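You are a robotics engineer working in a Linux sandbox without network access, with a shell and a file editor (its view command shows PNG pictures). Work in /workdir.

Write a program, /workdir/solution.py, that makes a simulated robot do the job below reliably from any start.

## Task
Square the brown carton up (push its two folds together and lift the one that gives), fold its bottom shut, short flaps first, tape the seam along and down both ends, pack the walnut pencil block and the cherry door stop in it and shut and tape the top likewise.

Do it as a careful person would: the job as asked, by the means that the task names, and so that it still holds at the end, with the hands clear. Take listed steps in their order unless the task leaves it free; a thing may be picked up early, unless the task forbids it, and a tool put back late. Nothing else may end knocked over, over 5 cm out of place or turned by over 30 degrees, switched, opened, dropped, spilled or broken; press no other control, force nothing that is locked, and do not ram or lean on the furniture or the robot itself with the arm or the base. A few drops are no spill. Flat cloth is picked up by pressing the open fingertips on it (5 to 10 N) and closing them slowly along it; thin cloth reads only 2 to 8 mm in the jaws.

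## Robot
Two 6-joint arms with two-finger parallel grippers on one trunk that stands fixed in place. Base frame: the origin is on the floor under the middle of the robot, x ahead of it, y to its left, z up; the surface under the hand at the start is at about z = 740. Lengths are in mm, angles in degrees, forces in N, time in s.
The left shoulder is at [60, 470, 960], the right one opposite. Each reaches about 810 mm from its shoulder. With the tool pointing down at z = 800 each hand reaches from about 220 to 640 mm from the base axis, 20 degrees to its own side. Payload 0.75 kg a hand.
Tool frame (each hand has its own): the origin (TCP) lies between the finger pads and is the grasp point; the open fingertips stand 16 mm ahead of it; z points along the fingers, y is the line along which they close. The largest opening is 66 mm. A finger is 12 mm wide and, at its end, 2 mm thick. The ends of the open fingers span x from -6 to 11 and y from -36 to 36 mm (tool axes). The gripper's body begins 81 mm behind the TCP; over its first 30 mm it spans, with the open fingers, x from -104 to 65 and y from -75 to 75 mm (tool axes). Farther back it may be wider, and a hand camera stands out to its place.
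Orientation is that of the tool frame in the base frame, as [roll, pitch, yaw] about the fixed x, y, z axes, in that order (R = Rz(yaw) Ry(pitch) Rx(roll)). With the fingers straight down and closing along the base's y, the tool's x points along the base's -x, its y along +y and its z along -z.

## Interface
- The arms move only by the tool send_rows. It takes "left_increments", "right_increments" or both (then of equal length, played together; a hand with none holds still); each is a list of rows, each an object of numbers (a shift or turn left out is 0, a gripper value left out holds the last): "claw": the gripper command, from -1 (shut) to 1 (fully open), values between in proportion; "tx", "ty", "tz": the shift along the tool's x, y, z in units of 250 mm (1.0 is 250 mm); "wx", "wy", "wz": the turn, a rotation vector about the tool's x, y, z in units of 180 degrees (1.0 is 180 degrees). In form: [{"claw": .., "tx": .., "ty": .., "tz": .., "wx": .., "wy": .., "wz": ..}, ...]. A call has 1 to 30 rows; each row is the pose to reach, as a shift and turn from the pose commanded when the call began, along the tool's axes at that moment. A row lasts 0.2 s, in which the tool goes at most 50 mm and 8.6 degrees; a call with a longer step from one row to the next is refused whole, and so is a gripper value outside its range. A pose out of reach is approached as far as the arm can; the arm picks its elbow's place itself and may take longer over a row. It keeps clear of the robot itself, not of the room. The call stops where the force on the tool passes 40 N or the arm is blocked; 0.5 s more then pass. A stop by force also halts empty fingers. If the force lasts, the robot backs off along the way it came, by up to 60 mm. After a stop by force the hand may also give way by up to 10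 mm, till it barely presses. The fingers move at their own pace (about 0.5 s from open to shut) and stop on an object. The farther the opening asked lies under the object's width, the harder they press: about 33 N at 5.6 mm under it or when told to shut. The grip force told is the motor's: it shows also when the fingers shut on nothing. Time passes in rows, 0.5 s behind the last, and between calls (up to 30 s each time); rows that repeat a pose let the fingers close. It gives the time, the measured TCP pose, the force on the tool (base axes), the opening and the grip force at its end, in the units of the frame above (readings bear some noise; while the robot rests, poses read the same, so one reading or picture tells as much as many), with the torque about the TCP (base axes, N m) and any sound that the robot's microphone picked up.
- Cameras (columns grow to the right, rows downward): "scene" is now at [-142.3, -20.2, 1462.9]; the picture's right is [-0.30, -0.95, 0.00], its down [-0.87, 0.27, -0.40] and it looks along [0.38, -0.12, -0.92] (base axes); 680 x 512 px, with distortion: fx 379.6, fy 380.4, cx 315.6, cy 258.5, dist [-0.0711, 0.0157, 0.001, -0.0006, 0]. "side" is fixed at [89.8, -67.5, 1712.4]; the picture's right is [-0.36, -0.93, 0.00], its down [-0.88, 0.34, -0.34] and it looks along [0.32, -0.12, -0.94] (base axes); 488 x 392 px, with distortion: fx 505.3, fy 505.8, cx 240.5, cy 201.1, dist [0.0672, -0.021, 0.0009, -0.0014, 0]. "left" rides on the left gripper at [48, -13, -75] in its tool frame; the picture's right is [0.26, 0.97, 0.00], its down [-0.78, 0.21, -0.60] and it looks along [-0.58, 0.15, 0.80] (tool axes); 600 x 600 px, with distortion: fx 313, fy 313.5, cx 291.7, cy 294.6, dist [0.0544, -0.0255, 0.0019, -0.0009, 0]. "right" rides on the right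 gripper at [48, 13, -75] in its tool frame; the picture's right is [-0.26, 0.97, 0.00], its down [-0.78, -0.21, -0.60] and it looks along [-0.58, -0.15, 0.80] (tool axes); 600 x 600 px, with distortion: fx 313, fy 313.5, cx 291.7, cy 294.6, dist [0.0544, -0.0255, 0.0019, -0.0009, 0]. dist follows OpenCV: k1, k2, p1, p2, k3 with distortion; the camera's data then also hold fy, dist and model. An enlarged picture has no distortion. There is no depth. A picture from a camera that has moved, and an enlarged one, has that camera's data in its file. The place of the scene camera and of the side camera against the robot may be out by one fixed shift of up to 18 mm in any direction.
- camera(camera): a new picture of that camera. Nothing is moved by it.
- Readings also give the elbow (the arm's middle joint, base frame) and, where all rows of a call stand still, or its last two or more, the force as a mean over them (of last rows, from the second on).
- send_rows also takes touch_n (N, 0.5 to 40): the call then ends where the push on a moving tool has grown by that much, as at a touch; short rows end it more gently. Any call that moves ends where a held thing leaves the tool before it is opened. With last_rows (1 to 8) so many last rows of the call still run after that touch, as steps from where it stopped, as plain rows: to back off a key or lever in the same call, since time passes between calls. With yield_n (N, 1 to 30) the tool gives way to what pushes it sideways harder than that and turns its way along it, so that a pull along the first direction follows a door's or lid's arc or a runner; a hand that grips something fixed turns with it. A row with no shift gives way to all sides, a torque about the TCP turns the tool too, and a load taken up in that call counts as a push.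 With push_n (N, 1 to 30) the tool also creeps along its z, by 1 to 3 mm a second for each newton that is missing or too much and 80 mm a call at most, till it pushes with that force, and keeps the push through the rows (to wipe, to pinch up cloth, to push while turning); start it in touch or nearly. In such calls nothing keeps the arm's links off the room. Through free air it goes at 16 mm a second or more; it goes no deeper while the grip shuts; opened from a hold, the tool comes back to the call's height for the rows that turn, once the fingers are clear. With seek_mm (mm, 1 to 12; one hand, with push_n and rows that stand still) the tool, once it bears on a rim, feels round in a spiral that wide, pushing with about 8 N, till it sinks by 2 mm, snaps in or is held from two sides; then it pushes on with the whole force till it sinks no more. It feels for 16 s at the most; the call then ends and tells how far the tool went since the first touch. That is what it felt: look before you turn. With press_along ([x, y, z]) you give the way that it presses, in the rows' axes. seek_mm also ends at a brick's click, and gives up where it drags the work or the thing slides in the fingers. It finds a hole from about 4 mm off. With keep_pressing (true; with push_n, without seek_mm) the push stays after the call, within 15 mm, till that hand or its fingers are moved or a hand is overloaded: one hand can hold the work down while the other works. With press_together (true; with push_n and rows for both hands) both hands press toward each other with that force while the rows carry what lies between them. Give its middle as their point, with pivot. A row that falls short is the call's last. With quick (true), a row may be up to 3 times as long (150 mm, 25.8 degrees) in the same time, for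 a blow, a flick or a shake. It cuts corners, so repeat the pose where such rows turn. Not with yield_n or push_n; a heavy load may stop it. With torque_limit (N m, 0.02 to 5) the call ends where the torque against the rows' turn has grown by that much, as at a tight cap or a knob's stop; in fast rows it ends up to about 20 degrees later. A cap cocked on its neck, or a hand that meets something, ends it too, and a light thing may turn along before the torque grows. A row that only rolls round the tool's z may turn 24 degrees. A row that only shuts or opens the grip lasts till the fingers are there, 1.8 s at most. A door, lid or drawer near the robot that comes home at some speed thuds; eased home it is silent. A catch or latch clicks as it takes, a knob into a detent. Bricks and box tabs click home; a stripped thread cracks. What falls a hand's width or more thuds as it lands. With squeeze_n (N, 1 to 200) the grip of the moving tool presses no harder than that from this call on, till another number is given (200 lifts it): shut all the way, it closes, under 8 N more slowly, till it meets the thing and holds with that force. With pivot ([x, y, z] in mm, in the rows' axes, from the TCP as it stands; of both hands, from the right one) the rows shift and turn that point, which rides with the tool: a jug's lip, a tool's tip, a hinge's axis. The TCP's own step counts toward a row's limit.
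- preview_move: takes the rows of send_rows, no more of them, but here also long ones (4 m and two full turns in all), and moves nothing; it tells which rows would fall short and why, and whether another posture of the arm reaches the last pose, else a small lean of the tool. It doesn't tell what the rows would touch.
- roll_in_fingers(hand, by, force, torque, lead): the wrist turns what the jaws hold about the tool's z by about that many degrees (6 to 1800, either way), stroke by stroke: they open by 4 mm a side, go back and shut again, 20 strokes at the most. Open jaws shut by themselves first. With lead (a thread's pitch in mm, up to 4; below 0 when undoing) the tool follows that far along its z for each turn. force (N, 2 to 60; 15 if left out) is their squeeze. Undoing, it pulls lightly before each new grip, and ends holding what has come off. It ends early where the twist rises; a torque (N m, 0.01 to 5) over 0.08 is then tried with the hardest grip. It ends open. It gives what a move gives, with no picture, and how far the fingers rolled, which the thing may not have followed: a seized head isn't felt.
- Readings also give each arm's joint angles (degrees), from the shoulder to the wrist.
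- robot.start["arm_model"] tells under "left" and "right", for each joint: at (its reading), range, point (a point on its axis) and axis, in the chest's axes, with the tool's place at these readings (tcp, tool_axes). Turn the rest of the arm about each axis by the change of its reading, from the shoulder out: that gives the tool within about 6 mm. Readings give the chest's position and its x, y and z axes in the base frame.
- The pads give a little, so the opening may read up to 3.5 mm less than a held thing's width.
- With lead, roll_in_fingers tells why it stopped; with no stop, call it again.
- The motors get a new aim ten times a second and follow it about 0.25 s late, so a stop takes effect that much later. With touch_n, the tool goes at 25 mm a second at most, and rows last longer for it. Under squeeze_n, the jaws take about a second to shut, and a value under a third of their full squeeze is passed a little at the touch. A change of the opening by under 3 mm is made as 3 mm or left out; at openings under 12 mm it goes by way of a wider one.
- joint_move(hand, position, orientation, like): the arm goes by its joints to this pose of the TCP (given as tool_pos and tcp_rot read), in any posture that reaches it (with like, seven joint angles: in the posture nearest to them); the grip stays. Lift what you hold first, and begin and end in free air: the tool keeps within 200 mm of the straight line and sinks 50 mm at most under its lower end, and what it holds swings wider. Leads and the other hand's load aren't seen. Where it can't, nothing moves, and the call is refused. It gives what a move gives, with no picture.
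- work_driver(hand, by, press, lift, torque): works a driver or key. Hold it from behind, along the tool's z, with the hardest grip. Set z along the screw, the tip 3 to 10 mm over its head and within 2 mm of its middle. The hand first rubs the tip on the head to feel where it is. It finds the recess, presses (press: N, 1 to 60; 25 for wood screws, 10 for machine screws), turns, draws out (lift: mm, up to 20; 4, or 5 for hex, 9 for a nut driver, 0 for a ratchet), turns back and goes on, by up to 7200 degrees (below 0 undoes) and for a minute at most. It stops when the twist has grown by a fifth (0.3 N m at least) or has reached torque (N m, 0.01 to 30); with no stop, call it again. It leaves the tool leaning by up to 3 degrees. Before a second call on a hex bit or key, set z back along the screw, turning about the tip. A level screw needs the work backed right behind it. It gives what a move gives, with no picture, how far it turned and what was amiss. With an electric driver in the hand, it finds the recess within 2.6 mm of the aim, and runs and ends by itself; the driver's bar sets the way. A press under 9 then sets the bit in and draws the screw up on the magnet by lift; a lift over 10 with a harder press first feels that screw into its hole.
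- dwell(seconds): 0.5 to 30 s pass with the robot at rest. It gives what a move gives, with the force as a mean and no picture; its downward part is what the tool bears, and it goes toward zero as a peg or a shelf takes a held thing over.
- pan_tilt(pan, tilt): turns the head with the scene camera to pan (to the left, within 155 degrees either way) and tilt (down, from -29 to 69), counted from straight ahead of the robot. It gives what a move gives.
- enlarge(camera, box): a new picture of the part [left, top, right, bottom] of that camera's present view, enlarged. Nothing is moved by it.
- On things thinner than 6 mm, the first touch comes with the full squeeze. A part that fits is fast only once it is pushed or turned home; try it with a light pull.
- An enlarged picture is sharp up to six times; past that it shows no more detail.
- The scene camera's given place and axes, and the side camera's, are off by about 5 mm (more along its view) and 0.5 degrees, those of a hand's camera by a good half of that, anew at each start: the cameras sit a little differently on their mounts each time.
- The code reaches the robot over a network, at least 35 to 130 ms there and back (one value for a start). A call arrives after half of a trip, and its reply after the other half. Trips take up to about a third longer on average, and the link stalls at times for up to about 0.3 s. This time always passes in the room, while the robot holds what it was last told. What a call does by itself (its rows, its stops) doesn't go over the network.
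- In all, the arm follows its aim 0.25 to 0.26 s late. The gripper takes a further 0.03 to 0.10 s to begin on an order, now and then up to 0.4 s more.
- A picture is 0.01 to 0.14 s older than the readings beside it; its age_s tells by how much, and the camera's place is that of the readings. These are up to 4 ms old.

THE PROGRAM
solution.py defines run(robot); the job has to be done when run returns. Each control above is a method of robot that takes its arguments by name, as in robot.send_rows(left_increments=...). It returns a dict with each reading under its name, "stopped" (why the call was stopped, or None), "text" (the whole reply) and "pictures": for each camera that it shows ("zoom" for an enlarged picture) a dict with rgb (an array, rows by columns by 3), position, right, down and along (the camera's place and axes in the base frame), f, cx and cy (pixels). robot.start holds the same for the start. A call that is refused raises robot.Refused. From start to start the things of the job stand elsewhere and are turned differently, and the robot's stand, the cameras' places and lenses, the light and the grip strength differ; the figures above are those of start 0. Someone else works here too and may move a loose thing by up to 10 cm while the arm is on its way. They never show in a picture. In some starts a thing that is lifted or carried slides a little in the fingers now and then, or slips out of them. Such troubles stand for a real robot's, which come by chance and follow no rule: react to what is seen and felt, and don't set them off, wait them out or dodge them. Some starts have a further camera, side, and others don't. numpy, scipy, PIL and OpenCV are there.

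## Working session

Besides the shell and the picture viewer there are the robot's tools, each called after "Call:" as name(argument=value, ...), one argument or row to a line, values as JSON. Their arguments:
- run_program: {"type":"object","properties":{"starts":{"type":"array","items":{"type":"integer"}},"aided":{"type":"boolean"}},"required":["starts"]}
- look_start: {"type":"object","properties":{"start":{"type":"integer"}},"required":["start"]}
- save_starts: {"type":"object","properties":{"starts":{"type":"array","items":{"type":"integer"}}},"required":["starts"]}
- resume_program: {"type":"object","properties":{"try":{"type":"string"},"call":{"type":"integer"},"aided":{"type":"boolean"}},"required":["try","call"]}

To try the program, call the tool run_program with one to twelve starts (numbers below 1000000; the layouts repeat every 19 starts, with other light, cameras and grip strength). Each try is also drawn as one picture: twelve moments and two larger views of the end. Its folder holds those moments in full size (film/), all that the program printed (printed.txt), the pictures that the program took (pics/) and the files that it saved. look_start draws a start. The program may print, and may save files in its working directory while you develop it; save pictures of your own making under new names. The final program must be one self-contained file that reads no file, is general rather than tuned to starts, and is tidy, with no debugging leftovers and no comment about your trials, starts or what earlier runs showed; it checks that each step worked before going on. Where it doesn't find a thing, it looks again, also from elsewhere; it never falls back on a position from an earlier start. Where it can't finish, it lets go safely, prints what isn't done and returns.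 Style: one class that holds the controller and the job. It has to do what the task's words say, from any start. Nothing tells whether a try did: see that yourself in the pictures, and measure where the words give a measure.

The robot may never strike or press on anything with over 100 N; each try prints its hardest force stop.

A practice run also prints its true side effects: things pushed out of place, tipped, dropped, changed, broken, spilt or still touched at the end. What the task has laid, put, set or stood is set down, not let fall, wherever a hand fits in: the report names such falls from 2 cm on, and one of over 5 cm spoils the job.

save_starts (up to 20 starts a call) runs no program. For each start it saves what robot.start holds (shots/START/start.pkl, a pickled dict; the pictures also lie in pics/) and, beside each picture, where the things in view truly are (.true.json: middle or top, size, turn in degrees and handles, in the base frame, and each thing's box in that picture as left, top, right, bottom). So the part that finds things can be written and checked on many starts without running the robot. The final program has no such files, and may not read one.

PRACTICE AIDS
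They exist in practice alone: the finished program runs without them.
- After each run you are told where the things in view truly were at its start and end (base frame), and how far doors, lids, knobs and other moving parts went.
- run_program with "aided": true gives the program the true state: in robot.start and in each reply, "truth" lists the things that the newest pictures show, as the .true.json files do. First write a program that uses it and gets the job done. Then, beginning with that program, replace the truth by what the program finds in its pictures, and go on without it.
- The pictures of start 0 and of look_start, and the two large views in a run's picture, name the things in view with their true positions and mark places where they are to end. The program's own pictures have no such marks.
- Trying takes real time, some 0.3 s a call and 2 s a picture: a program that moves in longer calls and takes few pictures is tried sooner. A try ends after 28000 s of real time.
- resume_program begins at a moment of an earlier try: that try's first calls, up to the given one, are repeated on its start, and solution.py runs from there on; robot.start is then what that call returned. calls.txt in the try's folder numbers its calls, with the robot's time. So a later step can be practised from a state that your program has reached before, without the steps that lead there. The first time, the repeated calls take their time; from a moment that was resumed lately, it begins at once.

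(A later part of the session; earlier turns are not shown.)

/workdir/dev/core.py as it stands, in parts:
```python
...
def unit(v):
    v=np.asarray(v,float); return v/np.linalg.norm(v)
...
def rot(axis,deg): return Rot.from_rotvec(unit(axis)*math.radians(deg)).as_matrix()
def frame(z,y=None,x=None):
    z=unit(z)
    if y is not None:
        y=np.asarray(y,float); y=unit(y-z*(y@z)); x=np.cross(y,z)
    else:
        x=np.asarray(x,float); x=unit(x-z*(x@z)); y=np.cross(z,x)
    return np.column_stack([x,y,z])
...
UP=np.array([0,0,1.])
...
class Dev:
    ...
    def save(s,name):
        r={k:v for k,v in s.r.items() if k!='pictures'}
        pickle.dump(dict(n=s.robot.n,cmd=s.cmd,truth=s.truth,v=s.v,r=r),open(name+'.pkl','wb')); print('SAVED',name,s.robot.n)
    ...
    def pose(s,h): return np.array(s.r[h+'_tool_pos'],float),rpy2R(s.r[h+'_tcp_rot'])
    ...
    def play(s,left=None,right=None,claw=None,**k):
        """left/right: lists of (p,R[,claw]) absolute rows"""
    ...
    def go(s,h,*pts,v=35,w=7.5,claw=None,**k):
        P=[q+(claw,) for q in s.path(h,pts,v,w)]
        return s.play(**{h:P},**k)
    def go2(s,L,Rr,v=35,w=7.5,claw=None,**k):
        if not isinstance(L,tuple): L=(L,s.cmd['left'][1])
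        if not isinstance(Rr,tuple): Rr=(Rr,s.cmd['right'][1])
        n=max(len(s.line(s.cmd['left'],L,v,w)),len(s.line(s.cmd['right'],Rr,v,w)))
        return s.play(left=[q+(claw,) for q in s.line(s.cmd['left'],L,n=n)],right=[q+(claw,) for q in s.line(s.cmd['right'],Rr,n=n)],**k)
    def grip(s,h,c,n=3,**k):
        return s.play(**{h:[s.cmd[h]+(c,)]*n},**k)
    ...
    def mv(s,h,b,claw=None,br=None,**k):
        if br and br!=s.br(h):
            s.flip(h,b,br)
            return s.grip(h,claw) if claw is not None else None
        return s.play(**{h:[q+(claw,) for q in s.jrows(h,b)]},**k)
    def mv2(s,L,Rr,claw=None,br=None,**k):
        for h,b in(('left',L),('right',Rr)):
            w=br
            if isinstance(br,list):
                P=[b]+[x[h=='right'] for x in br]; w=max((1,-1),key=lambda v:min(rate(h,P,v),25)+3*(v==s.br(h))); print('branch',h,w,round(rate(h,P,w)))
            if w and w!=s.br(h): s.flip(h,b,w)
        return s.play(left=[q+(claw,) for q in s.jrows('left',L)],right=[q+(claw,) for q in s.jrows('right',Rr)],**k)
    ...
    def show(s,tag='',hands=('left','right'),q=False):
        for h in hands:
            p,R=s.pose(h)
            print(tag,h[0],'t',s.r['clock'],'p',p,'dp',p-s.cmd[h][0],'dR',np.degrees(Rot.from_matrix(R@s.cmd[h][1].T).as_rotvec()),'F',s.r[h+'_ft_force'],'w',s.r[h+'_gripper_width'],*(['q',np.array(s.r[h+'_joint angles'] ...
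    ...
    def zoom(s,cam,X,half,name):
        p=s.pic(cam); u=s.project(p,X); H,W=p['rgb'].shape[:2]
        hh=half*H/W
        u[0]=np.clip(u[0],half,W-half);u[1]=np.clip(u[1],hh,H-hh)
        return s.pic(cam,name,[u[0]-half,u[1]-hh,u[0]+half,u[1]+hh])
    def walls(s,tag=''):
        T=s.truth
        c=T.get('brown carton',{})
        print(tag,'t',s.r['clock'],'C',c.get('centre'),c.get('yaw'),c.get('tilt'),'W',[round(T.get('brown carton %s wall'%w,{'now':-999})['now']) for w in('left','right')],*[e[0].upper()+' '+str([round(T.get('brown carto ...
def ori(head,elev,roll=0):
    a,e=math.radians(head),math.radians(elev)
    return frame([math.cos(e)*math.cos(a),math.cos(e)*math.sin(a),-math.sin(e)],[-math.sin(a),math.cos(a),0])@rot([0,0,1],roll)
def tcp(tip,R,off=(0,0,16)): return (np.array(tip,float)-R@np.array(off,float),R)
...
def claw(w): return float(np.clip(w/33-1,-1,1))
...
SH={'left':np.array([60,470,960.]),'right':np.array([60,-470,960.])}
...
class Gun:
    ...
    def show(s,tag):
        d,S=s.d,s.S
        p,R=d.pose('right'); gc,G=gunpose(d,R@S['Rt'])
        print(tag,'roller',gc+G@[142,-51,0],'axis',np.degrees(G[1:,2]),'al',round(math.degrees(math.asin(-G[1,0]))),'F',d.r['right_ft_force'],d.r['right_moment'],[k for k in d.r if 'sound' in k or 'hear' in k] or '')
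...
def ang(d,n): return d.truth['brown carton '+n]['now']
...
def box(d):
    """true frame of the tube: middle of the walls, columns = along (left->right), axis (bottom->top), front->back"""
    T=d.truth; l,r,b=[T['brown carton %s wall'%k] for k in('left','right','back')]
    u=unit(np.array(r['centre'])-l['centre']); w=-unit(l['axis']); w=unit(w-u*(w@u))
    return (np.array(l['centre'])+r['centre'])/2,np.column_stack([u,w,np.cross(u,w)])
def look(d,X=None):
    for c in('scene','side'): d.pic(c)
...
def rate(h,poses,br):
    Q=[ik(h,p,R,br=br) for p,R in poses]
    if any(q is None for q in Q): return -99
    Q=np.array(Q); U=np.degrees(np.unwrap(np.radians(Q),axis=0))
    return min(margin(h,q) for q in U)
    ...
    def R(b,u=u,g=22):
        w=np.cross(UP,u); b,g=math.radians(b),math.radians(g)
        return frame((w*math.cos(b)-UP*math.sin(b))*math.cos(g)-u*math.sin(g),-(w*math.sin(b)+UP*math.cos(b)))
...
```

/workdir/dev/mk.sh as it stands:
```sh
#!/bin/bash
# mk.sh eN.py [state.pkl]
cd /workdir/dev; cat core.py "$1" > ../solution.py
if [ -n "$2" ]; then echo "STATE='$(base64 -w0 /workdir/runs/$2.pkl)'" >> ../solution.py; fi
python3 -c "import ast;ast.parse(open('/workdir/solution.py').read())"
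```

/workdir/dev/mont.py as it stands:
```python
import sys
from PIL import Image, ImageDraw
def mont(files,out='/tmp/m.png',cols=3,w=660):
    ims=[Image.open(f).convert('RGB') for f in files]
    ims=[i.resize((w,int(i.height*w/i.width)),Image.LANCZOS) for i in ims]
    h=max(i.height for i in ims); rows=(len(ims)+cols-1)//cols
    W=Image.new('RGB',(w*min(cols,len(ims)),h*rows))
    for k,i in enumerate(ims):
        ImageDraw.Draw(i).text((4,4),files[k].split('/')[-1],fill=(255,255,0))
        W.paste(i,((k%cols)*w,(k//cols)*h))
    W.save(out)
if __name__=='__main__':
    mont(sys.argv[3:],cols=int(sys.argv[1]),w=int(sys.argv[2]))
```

Call:
resume_program(
  try="033_start15",
  call=107,
  aided=true,
)

```text
start 15: the program ran to its end; ended at 199 s after 34 calls; force stops 0; side effects: none; picture: runs/035_start15/film.png
truly, at the start (base frame, mm): brown carton middle [445.0, -130.0, 742.0], turned -90.0 degrees; walnut pencil block middle [553.0, 168.0, 759.0], turned -99.0 degrees; brown carton inside top [400.0, -130.0, 818.0], turned -90.0 degrees; cherry door stop middle [381.0, 168.0, 757.0], turned 78.0 degrees; brown carton left bottom flap middle [360.0, -100.0, 748.0], turned to 0.0 degrees (shut 90.0, open 0.0); brown carton front bottom flap middle [356.0, -130.0, 742.0], turned to 0.0 degrees (shut 90.0, open 0.0); brown carton left wall middle [445.0, -100.0, 748.0], turned to 2.0 degrees (shut 90.0, open 0.0); brown carton back bottom flap middle [356.0, -280.0, 751.0], turned to 0.0 degrees (shut 90.0, open 0.0); brown carton back wall middle [445.0, -280.0, 751.0], turned to 178.0 degrees (shut 90.0, open 0.0); brown carton right bottom flap middle [360.0, -310.0, 744.0], turned to -0.0 degrees (shut 90.0, open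 0.0); brown carton left top flap middle [530.0, -100.0, 748.0], turned to 0.0 degrees (shut 90.0, open 0.0); brown carton front top flap middle [534.0, -130.0, 742.0], turned to 0.0 degrees (shut 90.0, open 0.0); brown carton right wall middle [445.0, -310.0, 744.0], turned to 2.0 degrees (shut 90.0, open 0.0); brown carton back top flap middle [534.0, -280.0, 751.0], turned to 0.0 degrees (shut 90.0, open 0.0); red tape gun middle [465.0, -480.0, 769.0], turned 0.0 degrees; carton leaflet middle [745.0, -130.0, 873.0], turned -90.0 degrees
truly, at the end (base frame, mm): brown carton middle [299.0, -159.0, 866.0], turned -89.0 degrees; walnut pencil block middle [553.0, 168.0, 759.0], turned -99.0 degrees; brown carton inside top [376.0, -159.0, 911.0], turned -89.0 degrees; cherry door stop middle [385.0, 168.0, 757.0], turned 80.0 degrees; brown carton left bottom flap middle [373.0, -77.0, 949.0], turned to 22.2 degrees (shut 90.0, open 0.0); brown carton back bottom flap middle [452.0, -179.0, 955.0], turned to 0.0 degrees (shut 90.0, open 0.0); brown carton front bottom flap middle [299.0, -159.0, 955.0], turned to -1.4 degrees (shut 90.0, open 0.0); brown carton right bottom flap middle [377.0, -276.0, 951.0], turned to -0.0 degrees (shut 90.0, open 0.0); brown carton left wall middle [375.0, -62.0, 866.0], turned to 81.8 degrees (shut 90.0, open 0.0); brown carton back wall middle [452.0, -179.0, 866.0], turned to 98.2 degrees (shut 90.0, open 0.0); brown carton right wall middle [377.0, -276.0, 866.0], turned to 81.8 degrees (shut 90.0, open 0.0); brown carton left top flap middle [375.0, -61.0, 782.0], turned to -1.2 degrees (shut 90.0, open 0.0); brown carton back top flap middle [452.0, -179.0, 778.0], turned to -0.4 degrees (shut 90.0, open 0.0); brown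 carton front top flap middle [300.0, -159.0, 778.0], turned to 1.5 degrees (shut 90.0, open 0.0); brown carton right top flap middle [377.0, -276.0, 782.0], turned to 0.0 degrees (shut 90.0, open 0.0); carton leaflet middle [745.0, -130.0, 873.0], turned -90.0 degrees
truly, parts that move: brown carton left bottom flap turns from 90 (shut) to 0 (open) degrees: 0 at the start, -1.2 to 47.4 on the way, 22.2 at the end; brown carton front bottom flap turns from 90 (shut) to 0 (open) degrees: 0 at the start, -8.8 to 0.2 on the way, -1.4 at the end; brown carton left wall turns from 90 (shut) to 0 (open) degrees: 2 at the start, 2 to 81.9 on the way, 81.8 at the end; brown carton back bottom flap turns from 90 (shut) to 0 (open) degrees: 0 at the start, -0.5 to 0.3 on the way, 0 at the end; brown carton back wall turns from 90 (shut) to 0 (open) degrees: 178 at the start, 98.1 to 178 on the way, 98.2 at the end; brown carton right bottom flap turns from 90 (shut) to 0 (open) degrees: -0 at the start, -0 to -0 on the way, -0 at the end; brown carton left top flap turns from 90 (shut) to 0 (open) degrees: 0 at the start, -1.2 to 0 on the way, -1.2 at the end; brown carton front top flap turns from 90 (shut) to 0 (open) degrees: 0 at the start, 0 to 2.8 on the way, 1.5 at the end
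 t 178.8 C [314.0, -140.0, 866.0] -88.0 90 W [75, 75] B [0, 0, 0, 0] T [-1, 0, 1, -1]
SAVED stand 117
pinchfold 1 16.27211367178816
pinched r t 186.1 p [401.1 -55.  969.8] dp [ -0.5   2.1 -11.4] dR [-0.8  0.6  0.3] F [3.9, 5.0, 0.6] w 2.3
12 t 187.7 C [313.0, -142.0, 867.0] -89.0 90 W [75, 75] B [9, 0, 0, 0] T [-1, 0, 1, -1]
 r t 187.7 p [398.8 -66.5 970.8] dp [-0.1  2.4 -6.5] dR [-1.   0.4  0.3] F [3.9, 5.1, 1.0] w 2.3
[-0.23, -0.11, 0.01]
24 t 189.5 C [312.0, -145.0, 867.0] -88.0 90 W [76, 76] B [20, 0, -2, 0] T [-1, 0, 1, -1]
 r t 189.5 p [396.9 -78.3 968.7] dp [ 0.7  1.9 -5.2] dR [-1.  -0.   0.7] F [3.5, 3.9, 1.9] w 2.5
[-0.4, -0.04, 0.03]
39 t 191.5 C [310.0, -147.0, 866.0] -89.0 90 W [77, 77] B [34, 0, -6, 0] T [-1, 0, 2, 0]
 r t 191.5 p [396.6 -92.9 963.5] dp [ 3.4  0.  -2.9] dR [-0.9 -0.5  0.5] F [3.1, 2.4, 3.4] w 2.8
[-0.38, 0.11, 0.18]
54 t 193.5 C [303.0, -144.0, 867.0] -89.0 90 W [79, 79] B [47, 0, -9, 0] T [-1, 0, 3, 0]
 r t 193.5 p [ 393.6 -101.9  954.8] dp [ 2.9  1.5 -0.9] dR [-0.9 -1.1  0.7] F [3.6, 1.5, 1.5] w 2.9
[-0.42, 0.03, 0.09]
rest t 198.4 C [299.0, -159.0, 866.0] -89.0 90 W [82, 82] B [22, 0, -1, 0] T [-1, 0, 2, 0]
SAVED pre 141
```

```bash
cd /workdir/dev; cat dry.py lay.py; python3 lay.py | head -30; cat e18.py e14.py e11.py
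```

```text
"""dry.py [start]: run solution.py against a perfect kinematic robot"""
import sys,os,pickle,json,runpy,base64,tempfile
import numpy as np
os.chdir(tempfile.mkdtemp())
M=runpy.run_path('/workdir/solution.py'); G=M['run'].__globals__
n=int(sys.argv[1]) if len(sys.argv)>1 else 15
class Fake:
    class Refused(Exception): pass
    def __init__(s):
        s.r=pickle.load(open(f'/workdir/shots/{n}/start.pkl','rb')); s.pics=s.r['pictures']
        s.r['truth']=json.load(open(f'/workdir/shots/{n}/pics/000_scene.true.json'))['things']
        s.p={h:(np.array(s.r[h+'_tool_pos']),G['rpy2R'](s.r[h+'_tcp_rot'])) for h in('left','right')}
        if G.get('STATE'):
            st=pickle.loads(base64.b64decode(G['STATE'])); s.p=dict(st['cmd']); s.r.update(st.get('r',{})); s.r['truth']=list(st['truth'].values())
        s.b={h:1 if s.r[h+'_joint angles'][5]>0 else -1 for h in s.p}
        s.start=s.rep()
    def rep(s,**k):
        r=dict(s.r,stopped=None,text='',**k)
        for h,(p,R) in s.p.items():
            r[h+'_tool_pos']=list(p); r[h+'_tcp_rot']=list(G['R2rpy'](R)); q=G['ik'](h,p,R,br=s.b[h]); r[h+'_joint angles']=list(np.insert(q,2,0))
            r[h+'_ft_force']=[0,0,float(max(0,3*(741-(p+16*R[:,2])[2])))]
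        return r
    def send_rows(s,**a):
        for h in s.p:
            rows=a.get(h+'_increments')
            if rows:
                w=rows[-1]; p,R=s.p[h]
                s.p[h]=(p+R@np.array([w['tx'],w['ty'],w['tz']])*250,R@G['Rot'].from_rotvec(np.array([w['wx'],w['wy'],w['wz']])*np.pi).as_matrix())
        return s.rep()
    def joint_move(s,hand,position,orientation,like=None,**k):
        if like: s.b[hand]=1 if like[5]>0 else -1
        s.p[hand]=(np.array(position),G['rpy2R'](orientation)); return s.rep()
    def camera(s,camera): return s.rep(pictures={camera:s.pics[camera]})
    def enlarge(s,camera,box): return s.rep(pictures={'zoom':s.pics[camera]})
    def __getattr__(s,k): return lambda **a:s.rep()
import io,contextlib
o=io.StringIO()
try:
    with contextlib.redirect_stdout(o): M['run'](Fake())
    print('dry ok'); print(''.join(l for l in o.getvalue().splitlines(True) if len(sys.argv)>2 and any(k in l for k in sys.argv[2:])))
except Exception as e:
    import traceback; print(o.getvalue()[-400:]); print(''.join(traceback.format_exc().splitlines(True)[-9:]))
import json,numpy as np,glob
L=[]
for n in range(19):
    T={}
    for f in glob.glob(f'/workdir/shots/{n}/pics/*.true.json'):
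        for o in json.load(open(f))['things']: T[o['name']]=o
    L.append(T)
if __name__=='__main__':
  for n,T in enumerate(L):
    s='%2d '%n
    for k in('brown carton','walnut pencil block','cherry door stop','red tape gun','carton leaflet'):
        o=T.get(k); s+=' | %4d %4d %4d'%(o['centre'][0],o['centre'][1],o['yaw']) if o else ' |      -       '
    s+=' '+str([(k[:9],o['centre'][:2]) for k,o in T.items() if not k.startswith(('brown','walnut','cherry','red tape','carton'))])
    print(s, 'side' if glob.glob(f'/workdir/shots/{n}/pics/*side*') else '')
 0  |  345 -280  -90 |  436   89   95 |  293   77 -125 |  365 -630    0 |  645 -280  -90 [('blue buff', [551.0, 255.0])] side
 1  |  377 -370  -54 |  551   74  132 |  350   52  126 |  491 -648  -12 |  760 -299  -89 [('blue buff', [651.0, 255.0])] side
 2  |  369 -103  -67 |  475  256  136 |  298  239  174 |  395 -408  -20 |      -        [('blue buff', [601.0, 455.0])] side
 3  |  434 -149 -112 |  444  143 -122 |  318  141  -94 |  437 -577   21 |  702 -127 -106 [] side
 4  |  391 -243  -88 |  467   45  -92 |  304  158 -165 |  415 -580    0 |  695 -230  -90 [('blue buff', [601.0, 305.0]), ('touch-up ', [663.0, 708.0])] side
 5  |      -        |  469  221  -94 |  339  231   16 |      -        |  702  -95  -93 [('blue buff', [601.0, 405.0])] side
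 6  |  383 -276  -82 |  554  -10 -149 |  387  123   87 |  436 -621    5 |      -        [] side
 7  |  461 -126 -114 |  488  200   41 |  315  141 -133 |      -        |  704 -151 -101 [] side
 8  |  433 -178  -96 |  540  187  -60 |  377  154  -57 |      -        |      -        [] side
 9  |  478   -9 -113 |  533  277   61 |  430  298  -73 |      -        |      -        [('blue buff', [701.0, 455.0])] side
10  |  396 -148  -96 |  483  112   60 |  347  109   14 |  428 -499   -1 |  714 -190  -99 [('blue buff', [601.0, 355.0])] side
11  |  343 -165  -82 |  503  279  158 |  378  283  -92 |      -        |      -        [] side
12  |  418 -196  -77 |  548   84  -54 |  403   97  -24 |  493 -542   20 |      -        [] side
13  |  426  -46  -87 |  554  272    1 |  388  235  -28 |  457 -419   -5 |  750  -56  -98 [] side
14  |  345 -130  -90 |  415  200  -90 |  293  263  162 |  365 -480    0 |  645 -130  -90 [('blue buff', [551.0, 405.0])] side
15  |  445 -130  -90 |  553  168  -99 |  381  168   78 |  465 -480    0 |  745 -130  -90 [] side
16  |      -        |  579   45   11 |  408   71  -91 |      -        |      -        [] side
17  |  473 -161  -96 |  560  239   33 |  387  183 -175 |  446 -501  -15 |  760 -169  -87 [] side
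18  |  405 -165  -94 |  480  151  -35 |  310   54  175 |  415 -580    0 |  695 -230  -90 [('blue buff', [601.0, 305.0])] side
def run(robot):
    d=Dev(robot); O,u,w,hd=upright(d); b=longwall(d,O,w,1)
    def at(f,gap=0,r=None): return shortpose('left',b-u*105-w*np.interp(f,[20,50],[32,60])+UP*912.5,-u,f,r or np.interp(f,[90,140],[60,45]),gap,np.interp(f,[20,70],[15,0]))
    d.mv('left',at(0,70,90),claw=-1,br=1); d.go('left',at(0,30),v=15); e=d.pose('left')[0]-d.cmd['left'][0]; print(e)
    def sweep(ph): d.play(left=[(p-e,R) for f in ph for p,R in[at(f)]])
    p,R=at(0); d.go('left',(p-e,R),v=6); last=0
    for top,back in((30,30),(45,45),(60,60),(75,-10),(100,20),(125,40),(150,60)):
        sweep(np.arange(last,top+1,5)); look(d); d.walls('bent %d'%top); print(d.r['left_ft_force'],d.pose('left')[0]-d.cmd['left'][0]-e,d.r['right_ft_force']); d.zoom('scene',O+UP*920,90,'s%d'%top)
        if top>=60 and ang(d,'left bottom flap')<10: return
        last=back
        if back<top: sweep(np.arange(top,last-1,-5)); look(d); d.walls('rest')
    d.go('left',d.cmd['left'][0]-u*40+UP*90); d.note(d.robot.dwell(seconds=10)); look(d); d.walls('later'); d.save('short1')
def run(robot):
    d=Dev(robot); d.pic('scene'); L0,R0,u=d.v['L0'],d.v['R0'],d.v['u']; RR=R0[1]
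    def Cp(th,r=150):
        a=math.radians(th); return R0[0]+(r*math.cos(a)-150)*u+(r*math.sin(a)-5)*UP
    d.go('right',*[Cp(t)+[0,0,6] for t in (55,45,35,25,15)],v=8); d.go('right',d.cmd['right'][0]+25*u,d.cmd['right'][0]+25*u+70*UP); d.walls('rel')
    P,u,hd=cframe(d); th0=ang(d,'left wall')
    R=ori(hd+180-28,45,-90); W=50; up=(2.5,W/2*np.sign(R[2,1]),16)
    def V(th,dz,back=0):
        a=math.radians(th); s=210+150*math.cos(a)-31-(min(35,35/math.tan(a)) if th<=90 else 35/math.tan(a))+back
        return tcp(P(s,8,749+147*math.sin(a)+dz),R,up)
    d.mv('right',V(th0,60,50),claw=claw(W)); d.go('right',V(th0,12,50),V(th0,12,10),v=10); d.show('',q=True); d.walls()
    d.go('right',*[V(t,12) for t in (35,45,55)],v=8); d.walls(55); d.zoom('scene',P(200,0,820),110,'a')
    RL=ori(hd+10,48,-90); oL=(2.5,0,16)
    d.go('left',tcp(L0[0]+L0[1]@oL+[0,0,1],RL,oL))
    for t in (70,80,90):
        d.go('right',V(t,12),v=8); d.walls(t)
    d.show()
    for dz in (6,2,-2,-6,-10,-14):
        d.go('right',V(90,dz),v=8); print(dz,d.r['right_ft_force'],ang(d,'left wall'))
        if d.r['right_ft_force'][2]>7: break
    d.zoom('scene',P(200,0,820),110,'b'); d.save('v90')
    d.go('left',d.cmd['left'][0]-u*12+UP*8,d.cmd['left'][0]-u*80+UP*110,d.cmd['left'][0]-u*200+UP*160); d.walls('free')
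    for t in (100,110,120,130,140):
        d.go('right',V(t,dz+min(6,(t-90)*.3)),v=8); d.walls(t)
        if ang(d,'left wall')<80: return
    d.show('',['right']); d.save('v140'); d.zoom('scene',P(100,0,820),110,'c')
    for t,e in ((125,8),(110,10),(95,14),(80,25)):
        d.go('right',V(t,dz+e,e),v=8); d.walls(t)
    d.go('right',d.cmd['right'][0]+u*40+UP*40); d.walls('rel'); d.note(d.robot.dwell(seconds=20)); d.pic('scene','d'); d.walls(); d.save('e')
def run(robot):
    d=Dev(robot)
    d.note(d.robot.pan_tilt(pan=-8,tilt=55))
    def cf():
        c=np.array(d.truth['brown carton']['centre']); a=math.radians(d.truth['brown carton']['yaw']); u=np.array([math.cos(a),math.sin(a),0]); c[2]=0
        w=np.array([-u[1],u[0],0]); return (lambda s,t,z:c+(s-105)*u+t*w+z*UP),u,math.degrees(a)
    W=lambda:d.truth['brown carton left wall']['now'] if d.r['text'] else 90
    P,u,hd=cf(); RL=ori(-70,62); RR=ori(70,62); oL=oR=(11,0,16)
    d.mv2(tcp(P(40,0,830),RL,oL),tcp(P(260,0,830),RR,oR),claw=-1)
    d.go2(tcp(P(40,0,760),RL,oL),tcp(P(260,0,762),RR,oR),v=20); d.go2(tcp(P(40,0,746),RL,oL),tcp(P(260,0,750),RR,oR),v=8); d.show('press')
    d.go2(tcp([410,20-40,746],RL,oL),tcp([410,20-260,750],RR,oR),v=8); d.show('drag')
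    d.go2(d.cmd['left'][0]+70*UP,d.cmd['right'][0]+70*UP); d.walls()
    P,u,hd=cf(); off={'left':(2.5,0,16),'right':(2.5,0,16)}
    RL=ori(hd+10,58,-90); RR=ori(hd+180-20,56); oL=oR=(2.5,0,16)
    d.mv2(tcp(P(-16,0,820),RL,oL),tcp(P(378,0,820),RR,oR)); d.show('',q=True)
    d.go2(tcp(P(-16,0,762),RL,oL),tcp(P(378,0,766),RR,oR),v=20)
    zl=floor(d,'left',P(-16,0,0),RL,oL); zr=floor(d,'right',P(378,0,0),RR,oR,z0=757); print('floor',zl,zr)
    tipz=lambda h:d.tip(h)[2]
    for dzl,dzr in ((1,1),(1,3),(3,0)):
        P,u,hd=cf()
        d.go2(tcp(P(-14,0,765),RL,oL),tcp(P(378,0,769),RR,oR),v=10)
        want={'left':zl+dzl+.5,'right':zr+dzr+.5}; z={h:v+3 for h,v in want.items()}
        for i in range(3):
            d.go2(tcp(P(-12,0,z['left']),RL,oL),tcp(P(376,0,z['right']),RR,oR),v=5)
            for h in z: z[h]-=0.8*(tipz(h)-want[h])
        print('heights',tipz('left')-zl,tipz('right')-zr)
        q={h:joints(d.r,h) for h in z}
        L0=tcp(P(-2,0,z['left']),RL,oL); R0=tcp(P(367,0,z['right']),RR,oR)
        d.go2(L0,R0,v=3)
        def step(F,lift):
            dirn=unit(360*u+lift*UP)
            d.go2(give('left',L0[0],RL,F*dirn,q['left']),give('right',R0[0]+lift*UP,RR,-F*dirn,q['right']),v=3)
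            print(F,lift,'z',round(tipz('left')-zl,1),round(tipz('right')-zr,1),'gap',round(np.linalg.norm(d.pose('left')[0]-d.pose('right')[0])),d.r['left_ft_force'],d.r['right_ft_force'],W())
        for F,lift in((12,0),(18,15),(24,22),(26,35)):
            step(F,lift)
            if d.r['stopped']: return
        if W()>6: break
        step(12,0); step(0,0); d.walls()
    else: return
    def Cp(th,r=150):
        a=math.radians(th); return R0[0]+(r*math.cos(a)-150)*u+(r*math.sin(a)-5)*UP
    for th,F in ((25,15),(38,9),(52,5),(66,2)):
        d.go2(give('left',*L0,F*u,q['left']),give('right',Cp(th)+[0,0,6],RR,-F*u,q['right']),v=8); d.walls(th)
        if W()<th-15: return
    d.v.update(L0=L0,R0=R0,u=u); d.save('s66')
    RL2=ori(hd+10,42,-90)
    d.go2(tcp(d.cmd['left'][0]+RL@oL,RL2,oL),(Cp(80,145)+[0,0,6],RR),v=8); d.walls(80)
    d.go('left',d.cmd['left'][0]+[0,0,12],d.cmd['left'][0]+[-10,150,110]); d.walls('free')
    for th in (90,100,110,120,135):
        d.go('right',Cp(th,142)+[0,0,4],v=8); d.walls(th)
    d.pic('scene','over'); d.save('over')
    d.go('right',*[Cp(t,142)+[0,-8,10] for t in (120,105,90,75,60)],v=8); d.walls('rel')
    d.go('right',d.cmd['right'][0]+[0,-50,60]); d.walls('rel')
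    d.pic('scene','e'); d.save('e')
```

View /workdir/runs/035_start15/film.png

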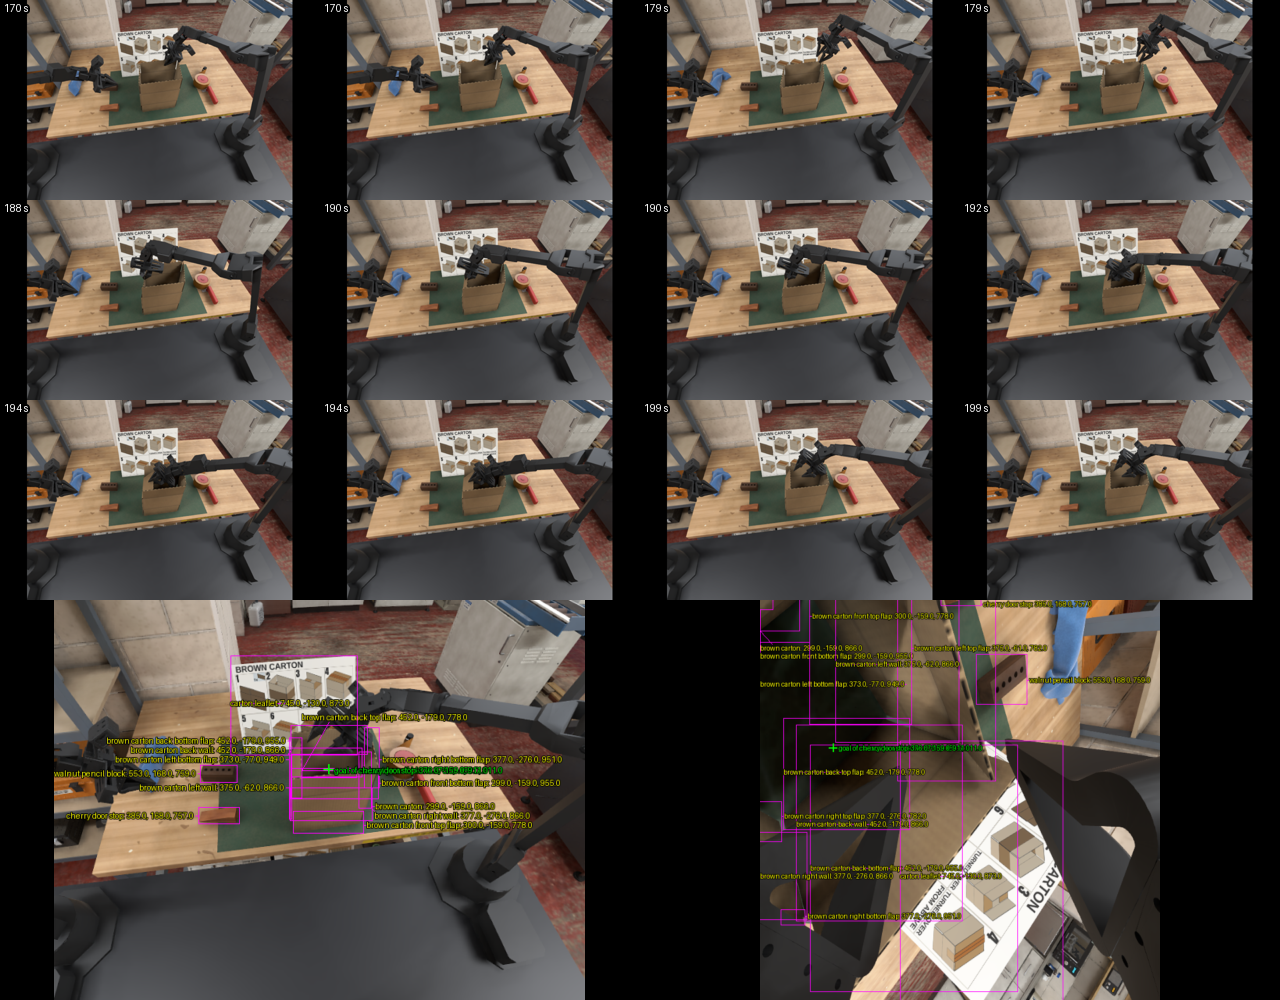

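```bash
cd /workdir/dev; cat >> core.py <<'EOF'
def sides(d,zs=912.5):
    """hinge middles and outward normals: S1,S2 short (S1 toward +y/+x), L1,L2 long"""
    look(d); O,B=box(d); O=O*[1,1,0]; u=unit(B[:,0]*[1,1,0]); a=unit((np.array(d.truth['brown carton back wall']['centre'])-O)*[1,1,0])
    if u@[.5,1,0]<0: u=-u
    w=np.cross(UP,u); a=a if a@w>0 else -a; n=np.cross(a,UP)
    return dict(O=O,u=u,w=w,S1=(O+105*u+zs*UP,n),S2=(O-105*u+zs*UP,-n),L1=(O+75*a+(zs+3.5)*UP,w),L2=(O-75*a+(zs+3.5)*UP,-w))
def flapdirs(n,phi):
    f=math.radians(phi); return -math.sin(f)*n+math.cos(f)*UP,math.cos(f)*n+math.sin(f)*UP
def pinchfold(d,h,H,n,top,gs=(0,10,-10,20,-20),off=0):
    def at(phi,r,g,s):
        a=s*np.cross(n,UP); D,N=flapdirs(n,phi); g=math.radians(g)
        return tcp(H+r*D+1.7*N+a*(18+off),frame(-D*math.cos(g)+a*math.sin(g),x=-a))
    sc=lambda g,s,br:min(20,rate(h,[at(0,100,g,s),at(0,42,g,s),at(top/2,42,g,s),at(top,42,g,s),at(top-15,115,g,s)],br))-abs(g-8)*.2+3*(br==d.br(h))
    g,s,br=max(((g,s,br) for g in(0,8,16,24) for s in(1,-1) for br in(1,-1)),key=lambda c:sc(*c)); print('pinchfold',g,s,br,sc(g,s,br))
    d.mv(h,at(0,100,g,s),claw=1,br=br); d.go(h,at(0,85,g,s)); e=d.pose(h)[0]-d.cmd[h][0]
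    f=lambda *x:(at(*x,g,s)[0]-e,at(*x,g,s)[1])
    d.go(h,f(0,42),v=12); d.grip(h,-1,n=4); d.show('pinched',[h])
    d.play(**{h:[(f(x,42)[0]-UP*3,f(x,42)[1]) for x in np.arange(0,top+1,3)]+[(f(x,42)[0]-UP*3,f(x,42)[1]) for x in np.arange(top,top-28,-4)]}); look(d); d.walls(top)
    d.grip(h,0.3); d.go(h,f(top-30,115),v=15); look(d); d.walls('rest')
def pushpose(H,n,phi,r,gap,R,W=0):
    D,N=flapdirs(n,phi); off=min([(x,y,16) for x in(-6,11) for y in(-W/2-2,W/2+2)],key=lambda o:(R@o)@N)
    return tcp(H+r*D+(3.4+gap)*N,R,(off[0],0,16))
def hd(v): return math.degrees(math.atan2(v[1],v[0]))
EOF
cat > e20.py <<'EOF'
def run(robot):
    d=Dev(robot); d.go('right',d.cmd['right'][0]+UP*30); S=sides(d); pinchfold(d,'right',*S['S2'],54); d.save('pre2')
    d.go('right',d.cmd['right'][0]+[0,-90,30]); S=sides(d); K={'left':S['S1'],'right':S['S2']}
    def at(h,phi,gap=0):
        H,n=K[h]; return pushpose(H,n,phi,np.interp(phi,[80,130],[58,48]),gap,ori(hd(-n),np.interp(phi,[70,125],[40,58])))
    d.mv2(at('left',20,80),at('right',20,80),claw=claw(30),br=[(at('left',f),at('right',f)) for f in(20,60,90,125)]); d.go2(at('left',20,20),at('right',20,20),v=15)
    e={h:d.pose(h)[0]-d.cmd[h][0] for h in SH}; print(e)
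    def sweep(ph): d.play(**{h:[(p-e[h],R) for f in ph for p,R in[at(h,f)]] for h in SH})
    last=10
    for top,back in((50,50),(75,75),(100,55),(115,65),(130,75)):
        sweep(np.arange(last,top+1,5)); look(d); d.walls('bent %d'%top); print(d.r['left_ft_force'],d.r['right_ft_force'],*[d.pose(h)[0]-d.cmd[h][0]-e[h] for h in SH])
        if abs(ang(d,'left wall')-90)>25: raise RuntimeError('collapsed')
        last=back
        if back<top: sweep(np.arange(top,last-1,-5)); look(d); d.walls('rest')
    d.go2(d.cmd['left'][0]+[0,90,70],d.cmd['right'][0]+[0,-90,70]); d.zoom('scene',S['O']+UP*900,90,'sh'); d.walls(); d.save('shorts')
EOF
./mk.sh e20.py 035_start15/pre; python3 dry.py 15 pinchfold branch
```

```text
dry ok
pinchfold 24 -1 1 19.8
branch left 1 18
branch right 1 39
```

Call:
resume_program(
  try="035_start15",
  call=141,
  aided=true,
)

```text
start 15: the program ran to its end; ended at 247 s after 46 calls; force stops 0; side effects: none; picture: runs/036_start15/film.png
truly, at the start (base frame, mm): brown carton middle [445.0, -130.0, 742.0], turned -90.0 degrees; walnut pencil block middle [553.0, 168.0, 759.0], turned -99.0 degrees; brown carton inside top [400.0, -130.0, 818.0], turned -90.0 degrees; cherry door stop middle [381.0, 168.0, 757.0], turned 78.0 degrees; brown carton left bottom flap middle [360.0, -100.0, 748.0], turned to 0.0 degrees (shut 90.0, open 0.0); brown carton front bottom flap middle [356.0, -130.0, 742.0], turned to 0.0 degrees (shut 90.0, open 0.0); brown carton left wall middle [445.0, -100.0, 748.0], turned to 2.0 degrees (shut 90.0, open 0.0); brown carton back bottom flap middle [356.0, -280.0, 751.0], turned to 0.0 degrees (shut 90.0, open 0.0); brown carton back wall middle [445.0, -280.0, 751.0], turned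 to 178.0 degrees (shut 90.0, open 0.0); brown carton right bottom flap middle [360.0, -310.0, 744.0], turned to -0.0 degrees (shut 90.0, open 0.0); brown carton left top flap middle [530.0, -100.0, 748.0], turned to 0.0 degrees (shut 90.0, open 0.0); brown carton front top flap middle [534.0, -130.0, 742.0], turned to 0.0 degrees (shut 90.0, open 0.0); brown carton right wall middle [445.0, -310.0, 744.0], turned to 2.0 degrees (shut 90.0, open 0.0); brown carton back top flap middle [534.0, -280.0, 751.0], turned to 0.0 degrees (shut 90.0, open 0.0); red tape gun middle [465.0, -480.0, 769.0], turned 0.0 degrees; carton leaflet middle [745.0, -130.0, 873.0], turned -90.0 degrees
truly, at the end (base frame, mm): brown carton middle [319.0, -140.0, 866.0], turned -95.0 degrees; walnut pencil block middle [553.0, 168.0, 759.0], turned -99.0 degrees; cherry door stop middle [385.0, 168.0, 757.0], turned 80.0 degrees; brown carton left bottom flap middle [401.0, -78.0, 925.0], turned to 71.3 degrees (shut 90.0, open 0.0); brown carton right bottom flap middle [391.0, -222.0, 932.0], turned to 60.1 degrees (shut 90.0, open 0.0); brown carton left wall middle [405.0, -42.0, 866.0], turned to 87.9 degrees (shut 90.0, open 0.0); brown carton right wall middle [387.0, -255.0, 866.0], turned to 87.9 degrees (shut 90.0, open 0.0); brown carton front bottom flap middle [321.0, -140.0, 955.0], turned to 2.1 degrees (shut 90.0, open 0.0); brown carton back bottom flap middle [473.0, -158.0, 955.0], turned to -1.5 degrees (shut 90.0, open 0.0); brown carton back wall middle [472.0, -158.0, 866.0], turned to 92.1 degrees (shut 90.0, open 0.0); brown carton right top flap middle [387.0, -255.0, 782.0], turned to 0.0 degrees (shut 90.0, open 0.0); brown carton left top flap middle [405.0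, -41.0, 782.0], turned to -1.2 degrees (shut 90.0, open 0.0); brown carton front top flap middle [320.0, -140.0, 778.0], turned to 1.6 degrees (shut 90.0, open 0.0); brown carton back top flap middle [472.0, -158.0, 778.0], turned to 0.6 degrees (shut 90.0, open 0.0); red tape gun middle [465.0, -480.0, 769.0], turned 0.0 degrees; carton leaflet middle [745.0, -130.0, 873.0], turned -90.0 degrees
truly, parts that move: brown carton left bottom flap turns from 90 (shut) to 0 (open) degrees: 0 at the start, -1.2 to 105 on the way, 71.3 at the end; brown carton front bottom flap turns from 90 (shut) to 0 (open) degrees: 0 at the start, -8.8 to 11.8 on the way, 2.1 at the end; brown carton left wall turns from 90 (shut) to 0 (open) degrees: 2 at the start, 2 to 88.9 on the way, 87.9 at the end; brown carton back bottom flap turns from 90 (shut) to 0 (open) degrees: 0 at the start, -6.5 to 0.3 on the way, -1.5 at the end; brown carton back wall turns from 90 (shut) to 0 (open) degrees: 178 at the start, 91.1 to 178 on the way, 92.1 at the end; brown carton right bottom flap turns from 90 (shut) to 0 (open) degrees: -0 at the start, -0 to 106.5 on the way, 60.1 at the end; brown carton left top flap turns from 90 (shut) to 0 (open) degrees: 0 at the start, -1.2 to 0 on the way, -1.2 at the end; brown carton front top flap turns from 90 (shut) to 0 (open) degrees: 0 at the start, -2.1 to 3.3 on the way, 1.6 at the end
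pinchfold 24 -1 1 19.8
pinched r t 205.7 p [ 388.9 -276.9  972.5] dp [1.4 0.5 3.1] dR [ 0.5 -0.3  0.1] F [1.8, -0.4, 6.2] w 2.4
54 t 211.5 C [305.0, -153.0, 866.0] -91.0 90 W [83, 83] B [22, 31, -1, -2] T [-1, 0, 0, 2]
rest t 214.9 C [305.0, -153.0, 866.0] -91.0 90 W [83, 83] B [22, 22, -1, -2] T [-1, 0, 0, 2]
SAVED pre2 155
branch left 1 18
branch right 1 39
{'left': array([-1.8,  2.5, -9.6]), 'right': array([-0.1,  0.3,  3.6])}
bent 50 t 225.5 C [318.0, -143.0, 866.0] -93.0 90 W [84, 84] B [44, 44, -2, -2] T [-1, 0, 0, 2]
[-2.7, 10.2, 0.3] [-3.7, -6.7, 2.6] [20.  12.1 -2.4] [  2.9 -10.7  -3.4]
bent 75 t 227.5 C [325.0, -144.0, 866.0] -94.0 90 W [85, 85] B [62, 68, -5, -6] T [-1, 0, -2, 7]
[-2.6, 9.7, 4.6] [-6.1, -11.9, 11.3] [28.2 14.6  6.5] [  9.3 -13.4   3.5]
bent 100 t 229.5 C [319.0, -142.0, 866.0] -93.0 90 W [87, 87] B [89, 97, 1, -2] T [-1, 0, 2, 0]
[-1.8, 6.0, 5.0] [-3.4, -5.4, 12.0] [14.9  5.4  9.6] [ 4.4 -1.7  6.5]
rest t 232.3 C [317.0, -142.0, 866.0] -94.0 90 W [88, 88] B [72, 60, 0, -2] T [-1, 0, 2, 0]
bent 115 t 235.8 C [322.0, -143.0, 866.0] -94.0 90 W [88, 88] B [100, 102, 3, -2] T [-1, 0, -1, 3]
[-0.4, 6.3, 5.4] [-5.4, -11.2, 28.7] [ 9.5  1.9 11.5] [ 9.3 -3.2 16.7]
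rest t 238.8 C [320.0, -143.0, 866.0] -94.0 90 W [88, 88] B [80, 71, 1, -2] T [-1, 0, 0, 2]
bent 130 t 242.4 C [318.0, -143.0, 866.0] -95.0 90 W [89, 89] B [105, 106, 12, -2] T [-1, 0, 3, -2]
[7.5, -6.2, 13.2] [-4.9, -8.5, 29.3] [10.6 -1.5 18. ] [12.1 -0.3 24.5]
rest t 245.6 C [319.0, -144.0, 866.0] -95.0 90 W [89, 89] B [90, 82, 3, -2] T [-1, 0, 2, 1]
 t 247.2 C [319.0, -140.0, 866.0] -95.0 90 W [88, 88] B [71, 60, 2, -2] T [-1, 0, 2, 1]
SAVED shorts 187
```

```bash
cd /workdir/runs/036_start15; ls . film; cat /workdir/dev/m.sh; cat calls.txt | tail -30 | cut -c1-120
```

```text
.:
calls.txt
film
film.png
log.jsonl
pics
pre2.pkl
printed.txt
sh.json
sh.png
shorts.pkl
solution.py

film:
00_170s.png
01_190s.png
02_199s.png
03_212s.png
04_215s.png
05_216s.png
06_228s.png
07_230s.png
08_236s.png
09_243s.png
10_246s.png
11_247s.png
#!/bin/bash
# m.sh cols width names...  (latest run)
cd /workdir; R=$(ls -d runs/* | tail -1); c=$1; w=$2; shift 2; F=""
for n in "$@"; do [ -f $R/$n.png ] && F="$F $R/$n.png"; done
rm -f /tmp/m.png; echo $F; python3 dev/mont.py $c $w $F
158 216.5 s camera
159 221.5 s send_rows
160 223.1 s send_rows
161 225.5 s send_rows
162 225.6 s camera
163 225.7 s camera
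164 227.5 s send_rows
165 227.6 s camera
166 227.7 s camera
167 229.5 s send_rows
168 229.6 s camera
169 229.7 s camera
170 232.3 s send_rows
171 232.4 s camera
172 232.6 s camera
173 235.8 s send_rows
174 235.9 s camera
175 236.0 s camera
176 238.8 s send_rows
177 238.9 s camera
178 239.0 s camera
179 242.4 s send_rows
180 242.5 s camera
181 242.6 s camera
182 245.6 s send_rows
183 245.7 s camera
184 245.8 s camera
185 247.2 s send_rows
186 247.3 s camera
187 247.4 s enlarge
```

View /workdir/runs/036_start15/sh.png

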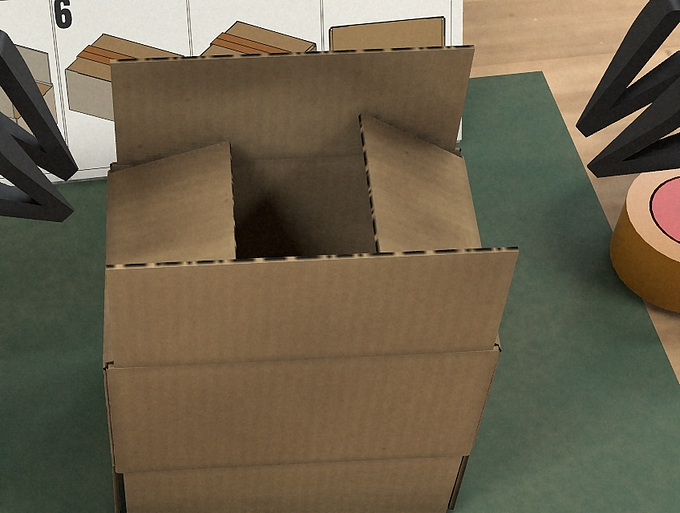

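```bash
cd /workdir/dev; cat >> core.py <<'EOF'
def carry(d,h,S,key,goal,dyaw):
    H,n=S[key]; O=S['O']; goal=np.array([goal[0],goal[1],0.])
    def at(t,r,g,s):
        a=s*np.cross(n,UP); g=math.radians(g); p,R=tcp(H+r*UP+1.7*n,frame(-UP*math.cos(g)+a*math.sin(g),x=-a)); Q=rot(UP,dyaw*t)
        return (O+(goal-O)*t+Q@(p-O),Q@R)
    sc=lambda g,s,br:min(20,rate(h,[at(0,100,g,s),at(0,42,g,s),at(.5,42,g,s),at(1,42,g,s),at(1,105,g,s)],br))-abs(g)*.1+3*(br==d.br(h))
    g,s,br=max(((g,s,br) for g in(-16,-8,0,8,16,24) for s in(1,-1) for br in(1,-1)),key=lambda c:sc(*c)); print('carry',g,s,br,sc(g,s,br))
    d.mv(h,at(0,105,g,s),claw=claw(45),br=br); d.go(h,at(0,88,g,s)); e=d.pose(h)[0]-d.cmd[h][0]
    f=lambda *x:(at(*x,g,s)[0]-e,at(*x,g,s)[1])
    d.go(h,f(0,42),v=12); d.grip(h,-1,n=4); d.show('pinched',[h])
    d.go(h,*[f(t,47) for t in np.linspace(0,1,7)],f(1,43),v=12,w=4); d.grip(h,claw(40)); d.go(h,f(1,110),v=20)
def pushpair(d,K,steps,r0=58,r1=48,W=30,el=(40,58),start=0,skew=(0,0)):
    def at(h,phi,gap=0):
        H,n=K[h]; return pushpose(H,n,phi,np.interp(phi,[45,90],[r0,r1]),gap,ori(hd(-n)+skew[h=='right'],np.interp(phi,[45,100],el)))
    d.mv2(at('left',start+20,80),at('right',start+20,80),claw=claw(W),br=[(at('left',f),at('right',f)) for f in(start,60,90,110)]); d.go2(at('left',start,20),at('right',start,20),v=15)
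    e={h:d.pose(h)[0]-d.cmd[h][0] for h in SH}; print(e); d.v['e']=e
    def sweep(ph): d.play(**{h:[(p-e[h],R) for f in ph for p,R in[at(h,f)]] for h in SH})
    last=start-10
    for top in steps:
        sweep(np.linspace(last,top,int(abs(top-last)/5)+1)); look(d); d.walls('bent %d'%top); print(d.r['left_ft_force'],d.r['right_ft_force'],*[d.pose(h)[0]-d.cmd[h][0]-e[h] for h in SH]); last=top
        if d.r['stopped'] or abs(ang(d,'left wall')-90)>25: raise RuntimeError('collapsed')
EOF
cat > e21.py <<'EOF'
def run(robot):
    d=Dev(robot); d.mv('left',tcp([330,250,1000],ori(-70,45))); S=sides(d); carry(d,'right',S,'L2',(400,-130),155-hd(S['u'])); d.go('right',d.cmd['right'][0]+[-30,-70,10]); S=sides(d); d.walls(); d.save('yawed')
    K={'left':S['L1'],'right':S['L2']}
    if K['left'][1][1]<0: K={'left':S['L2'],'right':S['L1']}
    pushpair(d,K,(10,20,30,45,60,75,90,100),r0=60,r1=42,skew=(15,10)); d.zoom('scene',S['O']+UP*900,90,'lg'); d.save('longs')
EOF
./mk.sh e21.py 036_start15/shorts; python3 dry.py 15 carry branch
```

```text
carry 0 1 1 -96.0
pinched r t 247.2 p [ 472.1 -157.9  974. ] dp [0. 0. 0.] dR [ 0.  0. -0.] F [0, 0, 0.0] w 30.4
LIMIT right [ 435.1  -61.8 1008.5] None

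    d.go(h,*[f(t,47) for t in np.linspace(0,1,7)],f(1,43),v=12,w=4); d.grip(h,claw(40)); d.go(h,f(1,110),v=20)
                                                                                         ~~~~^^^^^^^^^^^^^^^^^
  File "/workdir/solution.py", line 103, in go
    return s.play(**{h:P},**k)
           ~~~~~~^^^^^^^^^^^^^
  File "/workdir/solution.py", line 63, in play
    if not s.check(h,paths[h]): raise RuntimeError('limit')
                                ^^^^^^^^^^^^^^^^^^^^^^^^^^^
RuntimeError: limit
```

```bash
cd /workdir/dev; sed -i "s/carry(d,'right',S,'L2'/carry(d,'right',S,'L1'/" e21.py; sed -i "s/    K={'left':S\['L1'\],'right':S\['L2'\]}/    if abs(S['u'][1])>.9: S['L1']=(np.array([432,-62,916.]),rot(UP,65)[:,0]); S['L2']=(np.array([368,-198,916.]),-rot(UP,65)[:,0])\n&/" e21.py; ./mk.sh e21.py 036_start15/shorts; python3 dry.py 15 carry branch
```

```text
60, 2, -2] T [-1, 0, 2, 1]
[0, 0, 0.0] [0, 0, 0.0] [ 0. -0.  0.] [0. 0. 0.]
bent 60 t 247.2 C [319.0, -140.0, 866.0] -95.0 90 W [88, 88] B [71, 60, 2, -2] T [-1, 0, 2, 1]
[0, 0, 0.0] [0, 0, 0.0] [ 0. -0.  0.] [0. 0. 0.]
bent 75 t 247.2 C [319.0, -140.0, 866.0] -95.0 90 W [88, 88] B [71, 60, 2, -2] T [-1, 0, 2, 1]
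[0, 0, 0.0] [0, 0, 0.0] [ 0. -0.  0.] [0. 0. 0.]
LIMIT left [414.3 -99.8 938.8] None

    sweep(np.linspace(last,top,int(abs(top-last)/5)+1)); look(d); d.walls('bent %d'%top); print(d.r['left_ft_force'],d.r['right_ft_force'],*[d.pose(h)[0]-d.cmd[h][0]-e[h] for h in SH]); last=top
    ~~~~~^^^^^^^^^^^^^^^^^^^^^^^^^^^^^^^^^^^^^^^^^^^^^^
  File "/workdir/solution.py", line 424, in sweep
    def sweep(ph): d.play(**{h:[(p-e[h],R) for f in ph for p,R in[at(h,f)]] for h in SH})
                   ~~~~~~^^^^^^^^^^^^^^^^^^^^^^^^^^^^^^^^^^^^^^^^^^^^^^^^^^^^^^^^^^^^^^^^
  File "/workdir/solution.py", line 63, in play
    if not s.check(h,paths[h]): raise RuntimeError('limit')
                                ^^^^^^^^^^^^^^^^^^^^^^^^^^^
RuntimeError: limit
```

```bash
cd /workdir/dev; sed -i "s/(400,-130)/(410,-90)/; s/\[432,-62/[442,-22/; s/\[368,-198/[378,-158/; s/skew=(15,10)/skew=(22,10),el=(38,48)/" e21.py; ./mk.sh e21.py 036_start15/shorts; python3 dry.py 15 carry branch
```

```text
dry ok
carry 0 1 1 23.0
branch left 1 27
branch right 1 27
```

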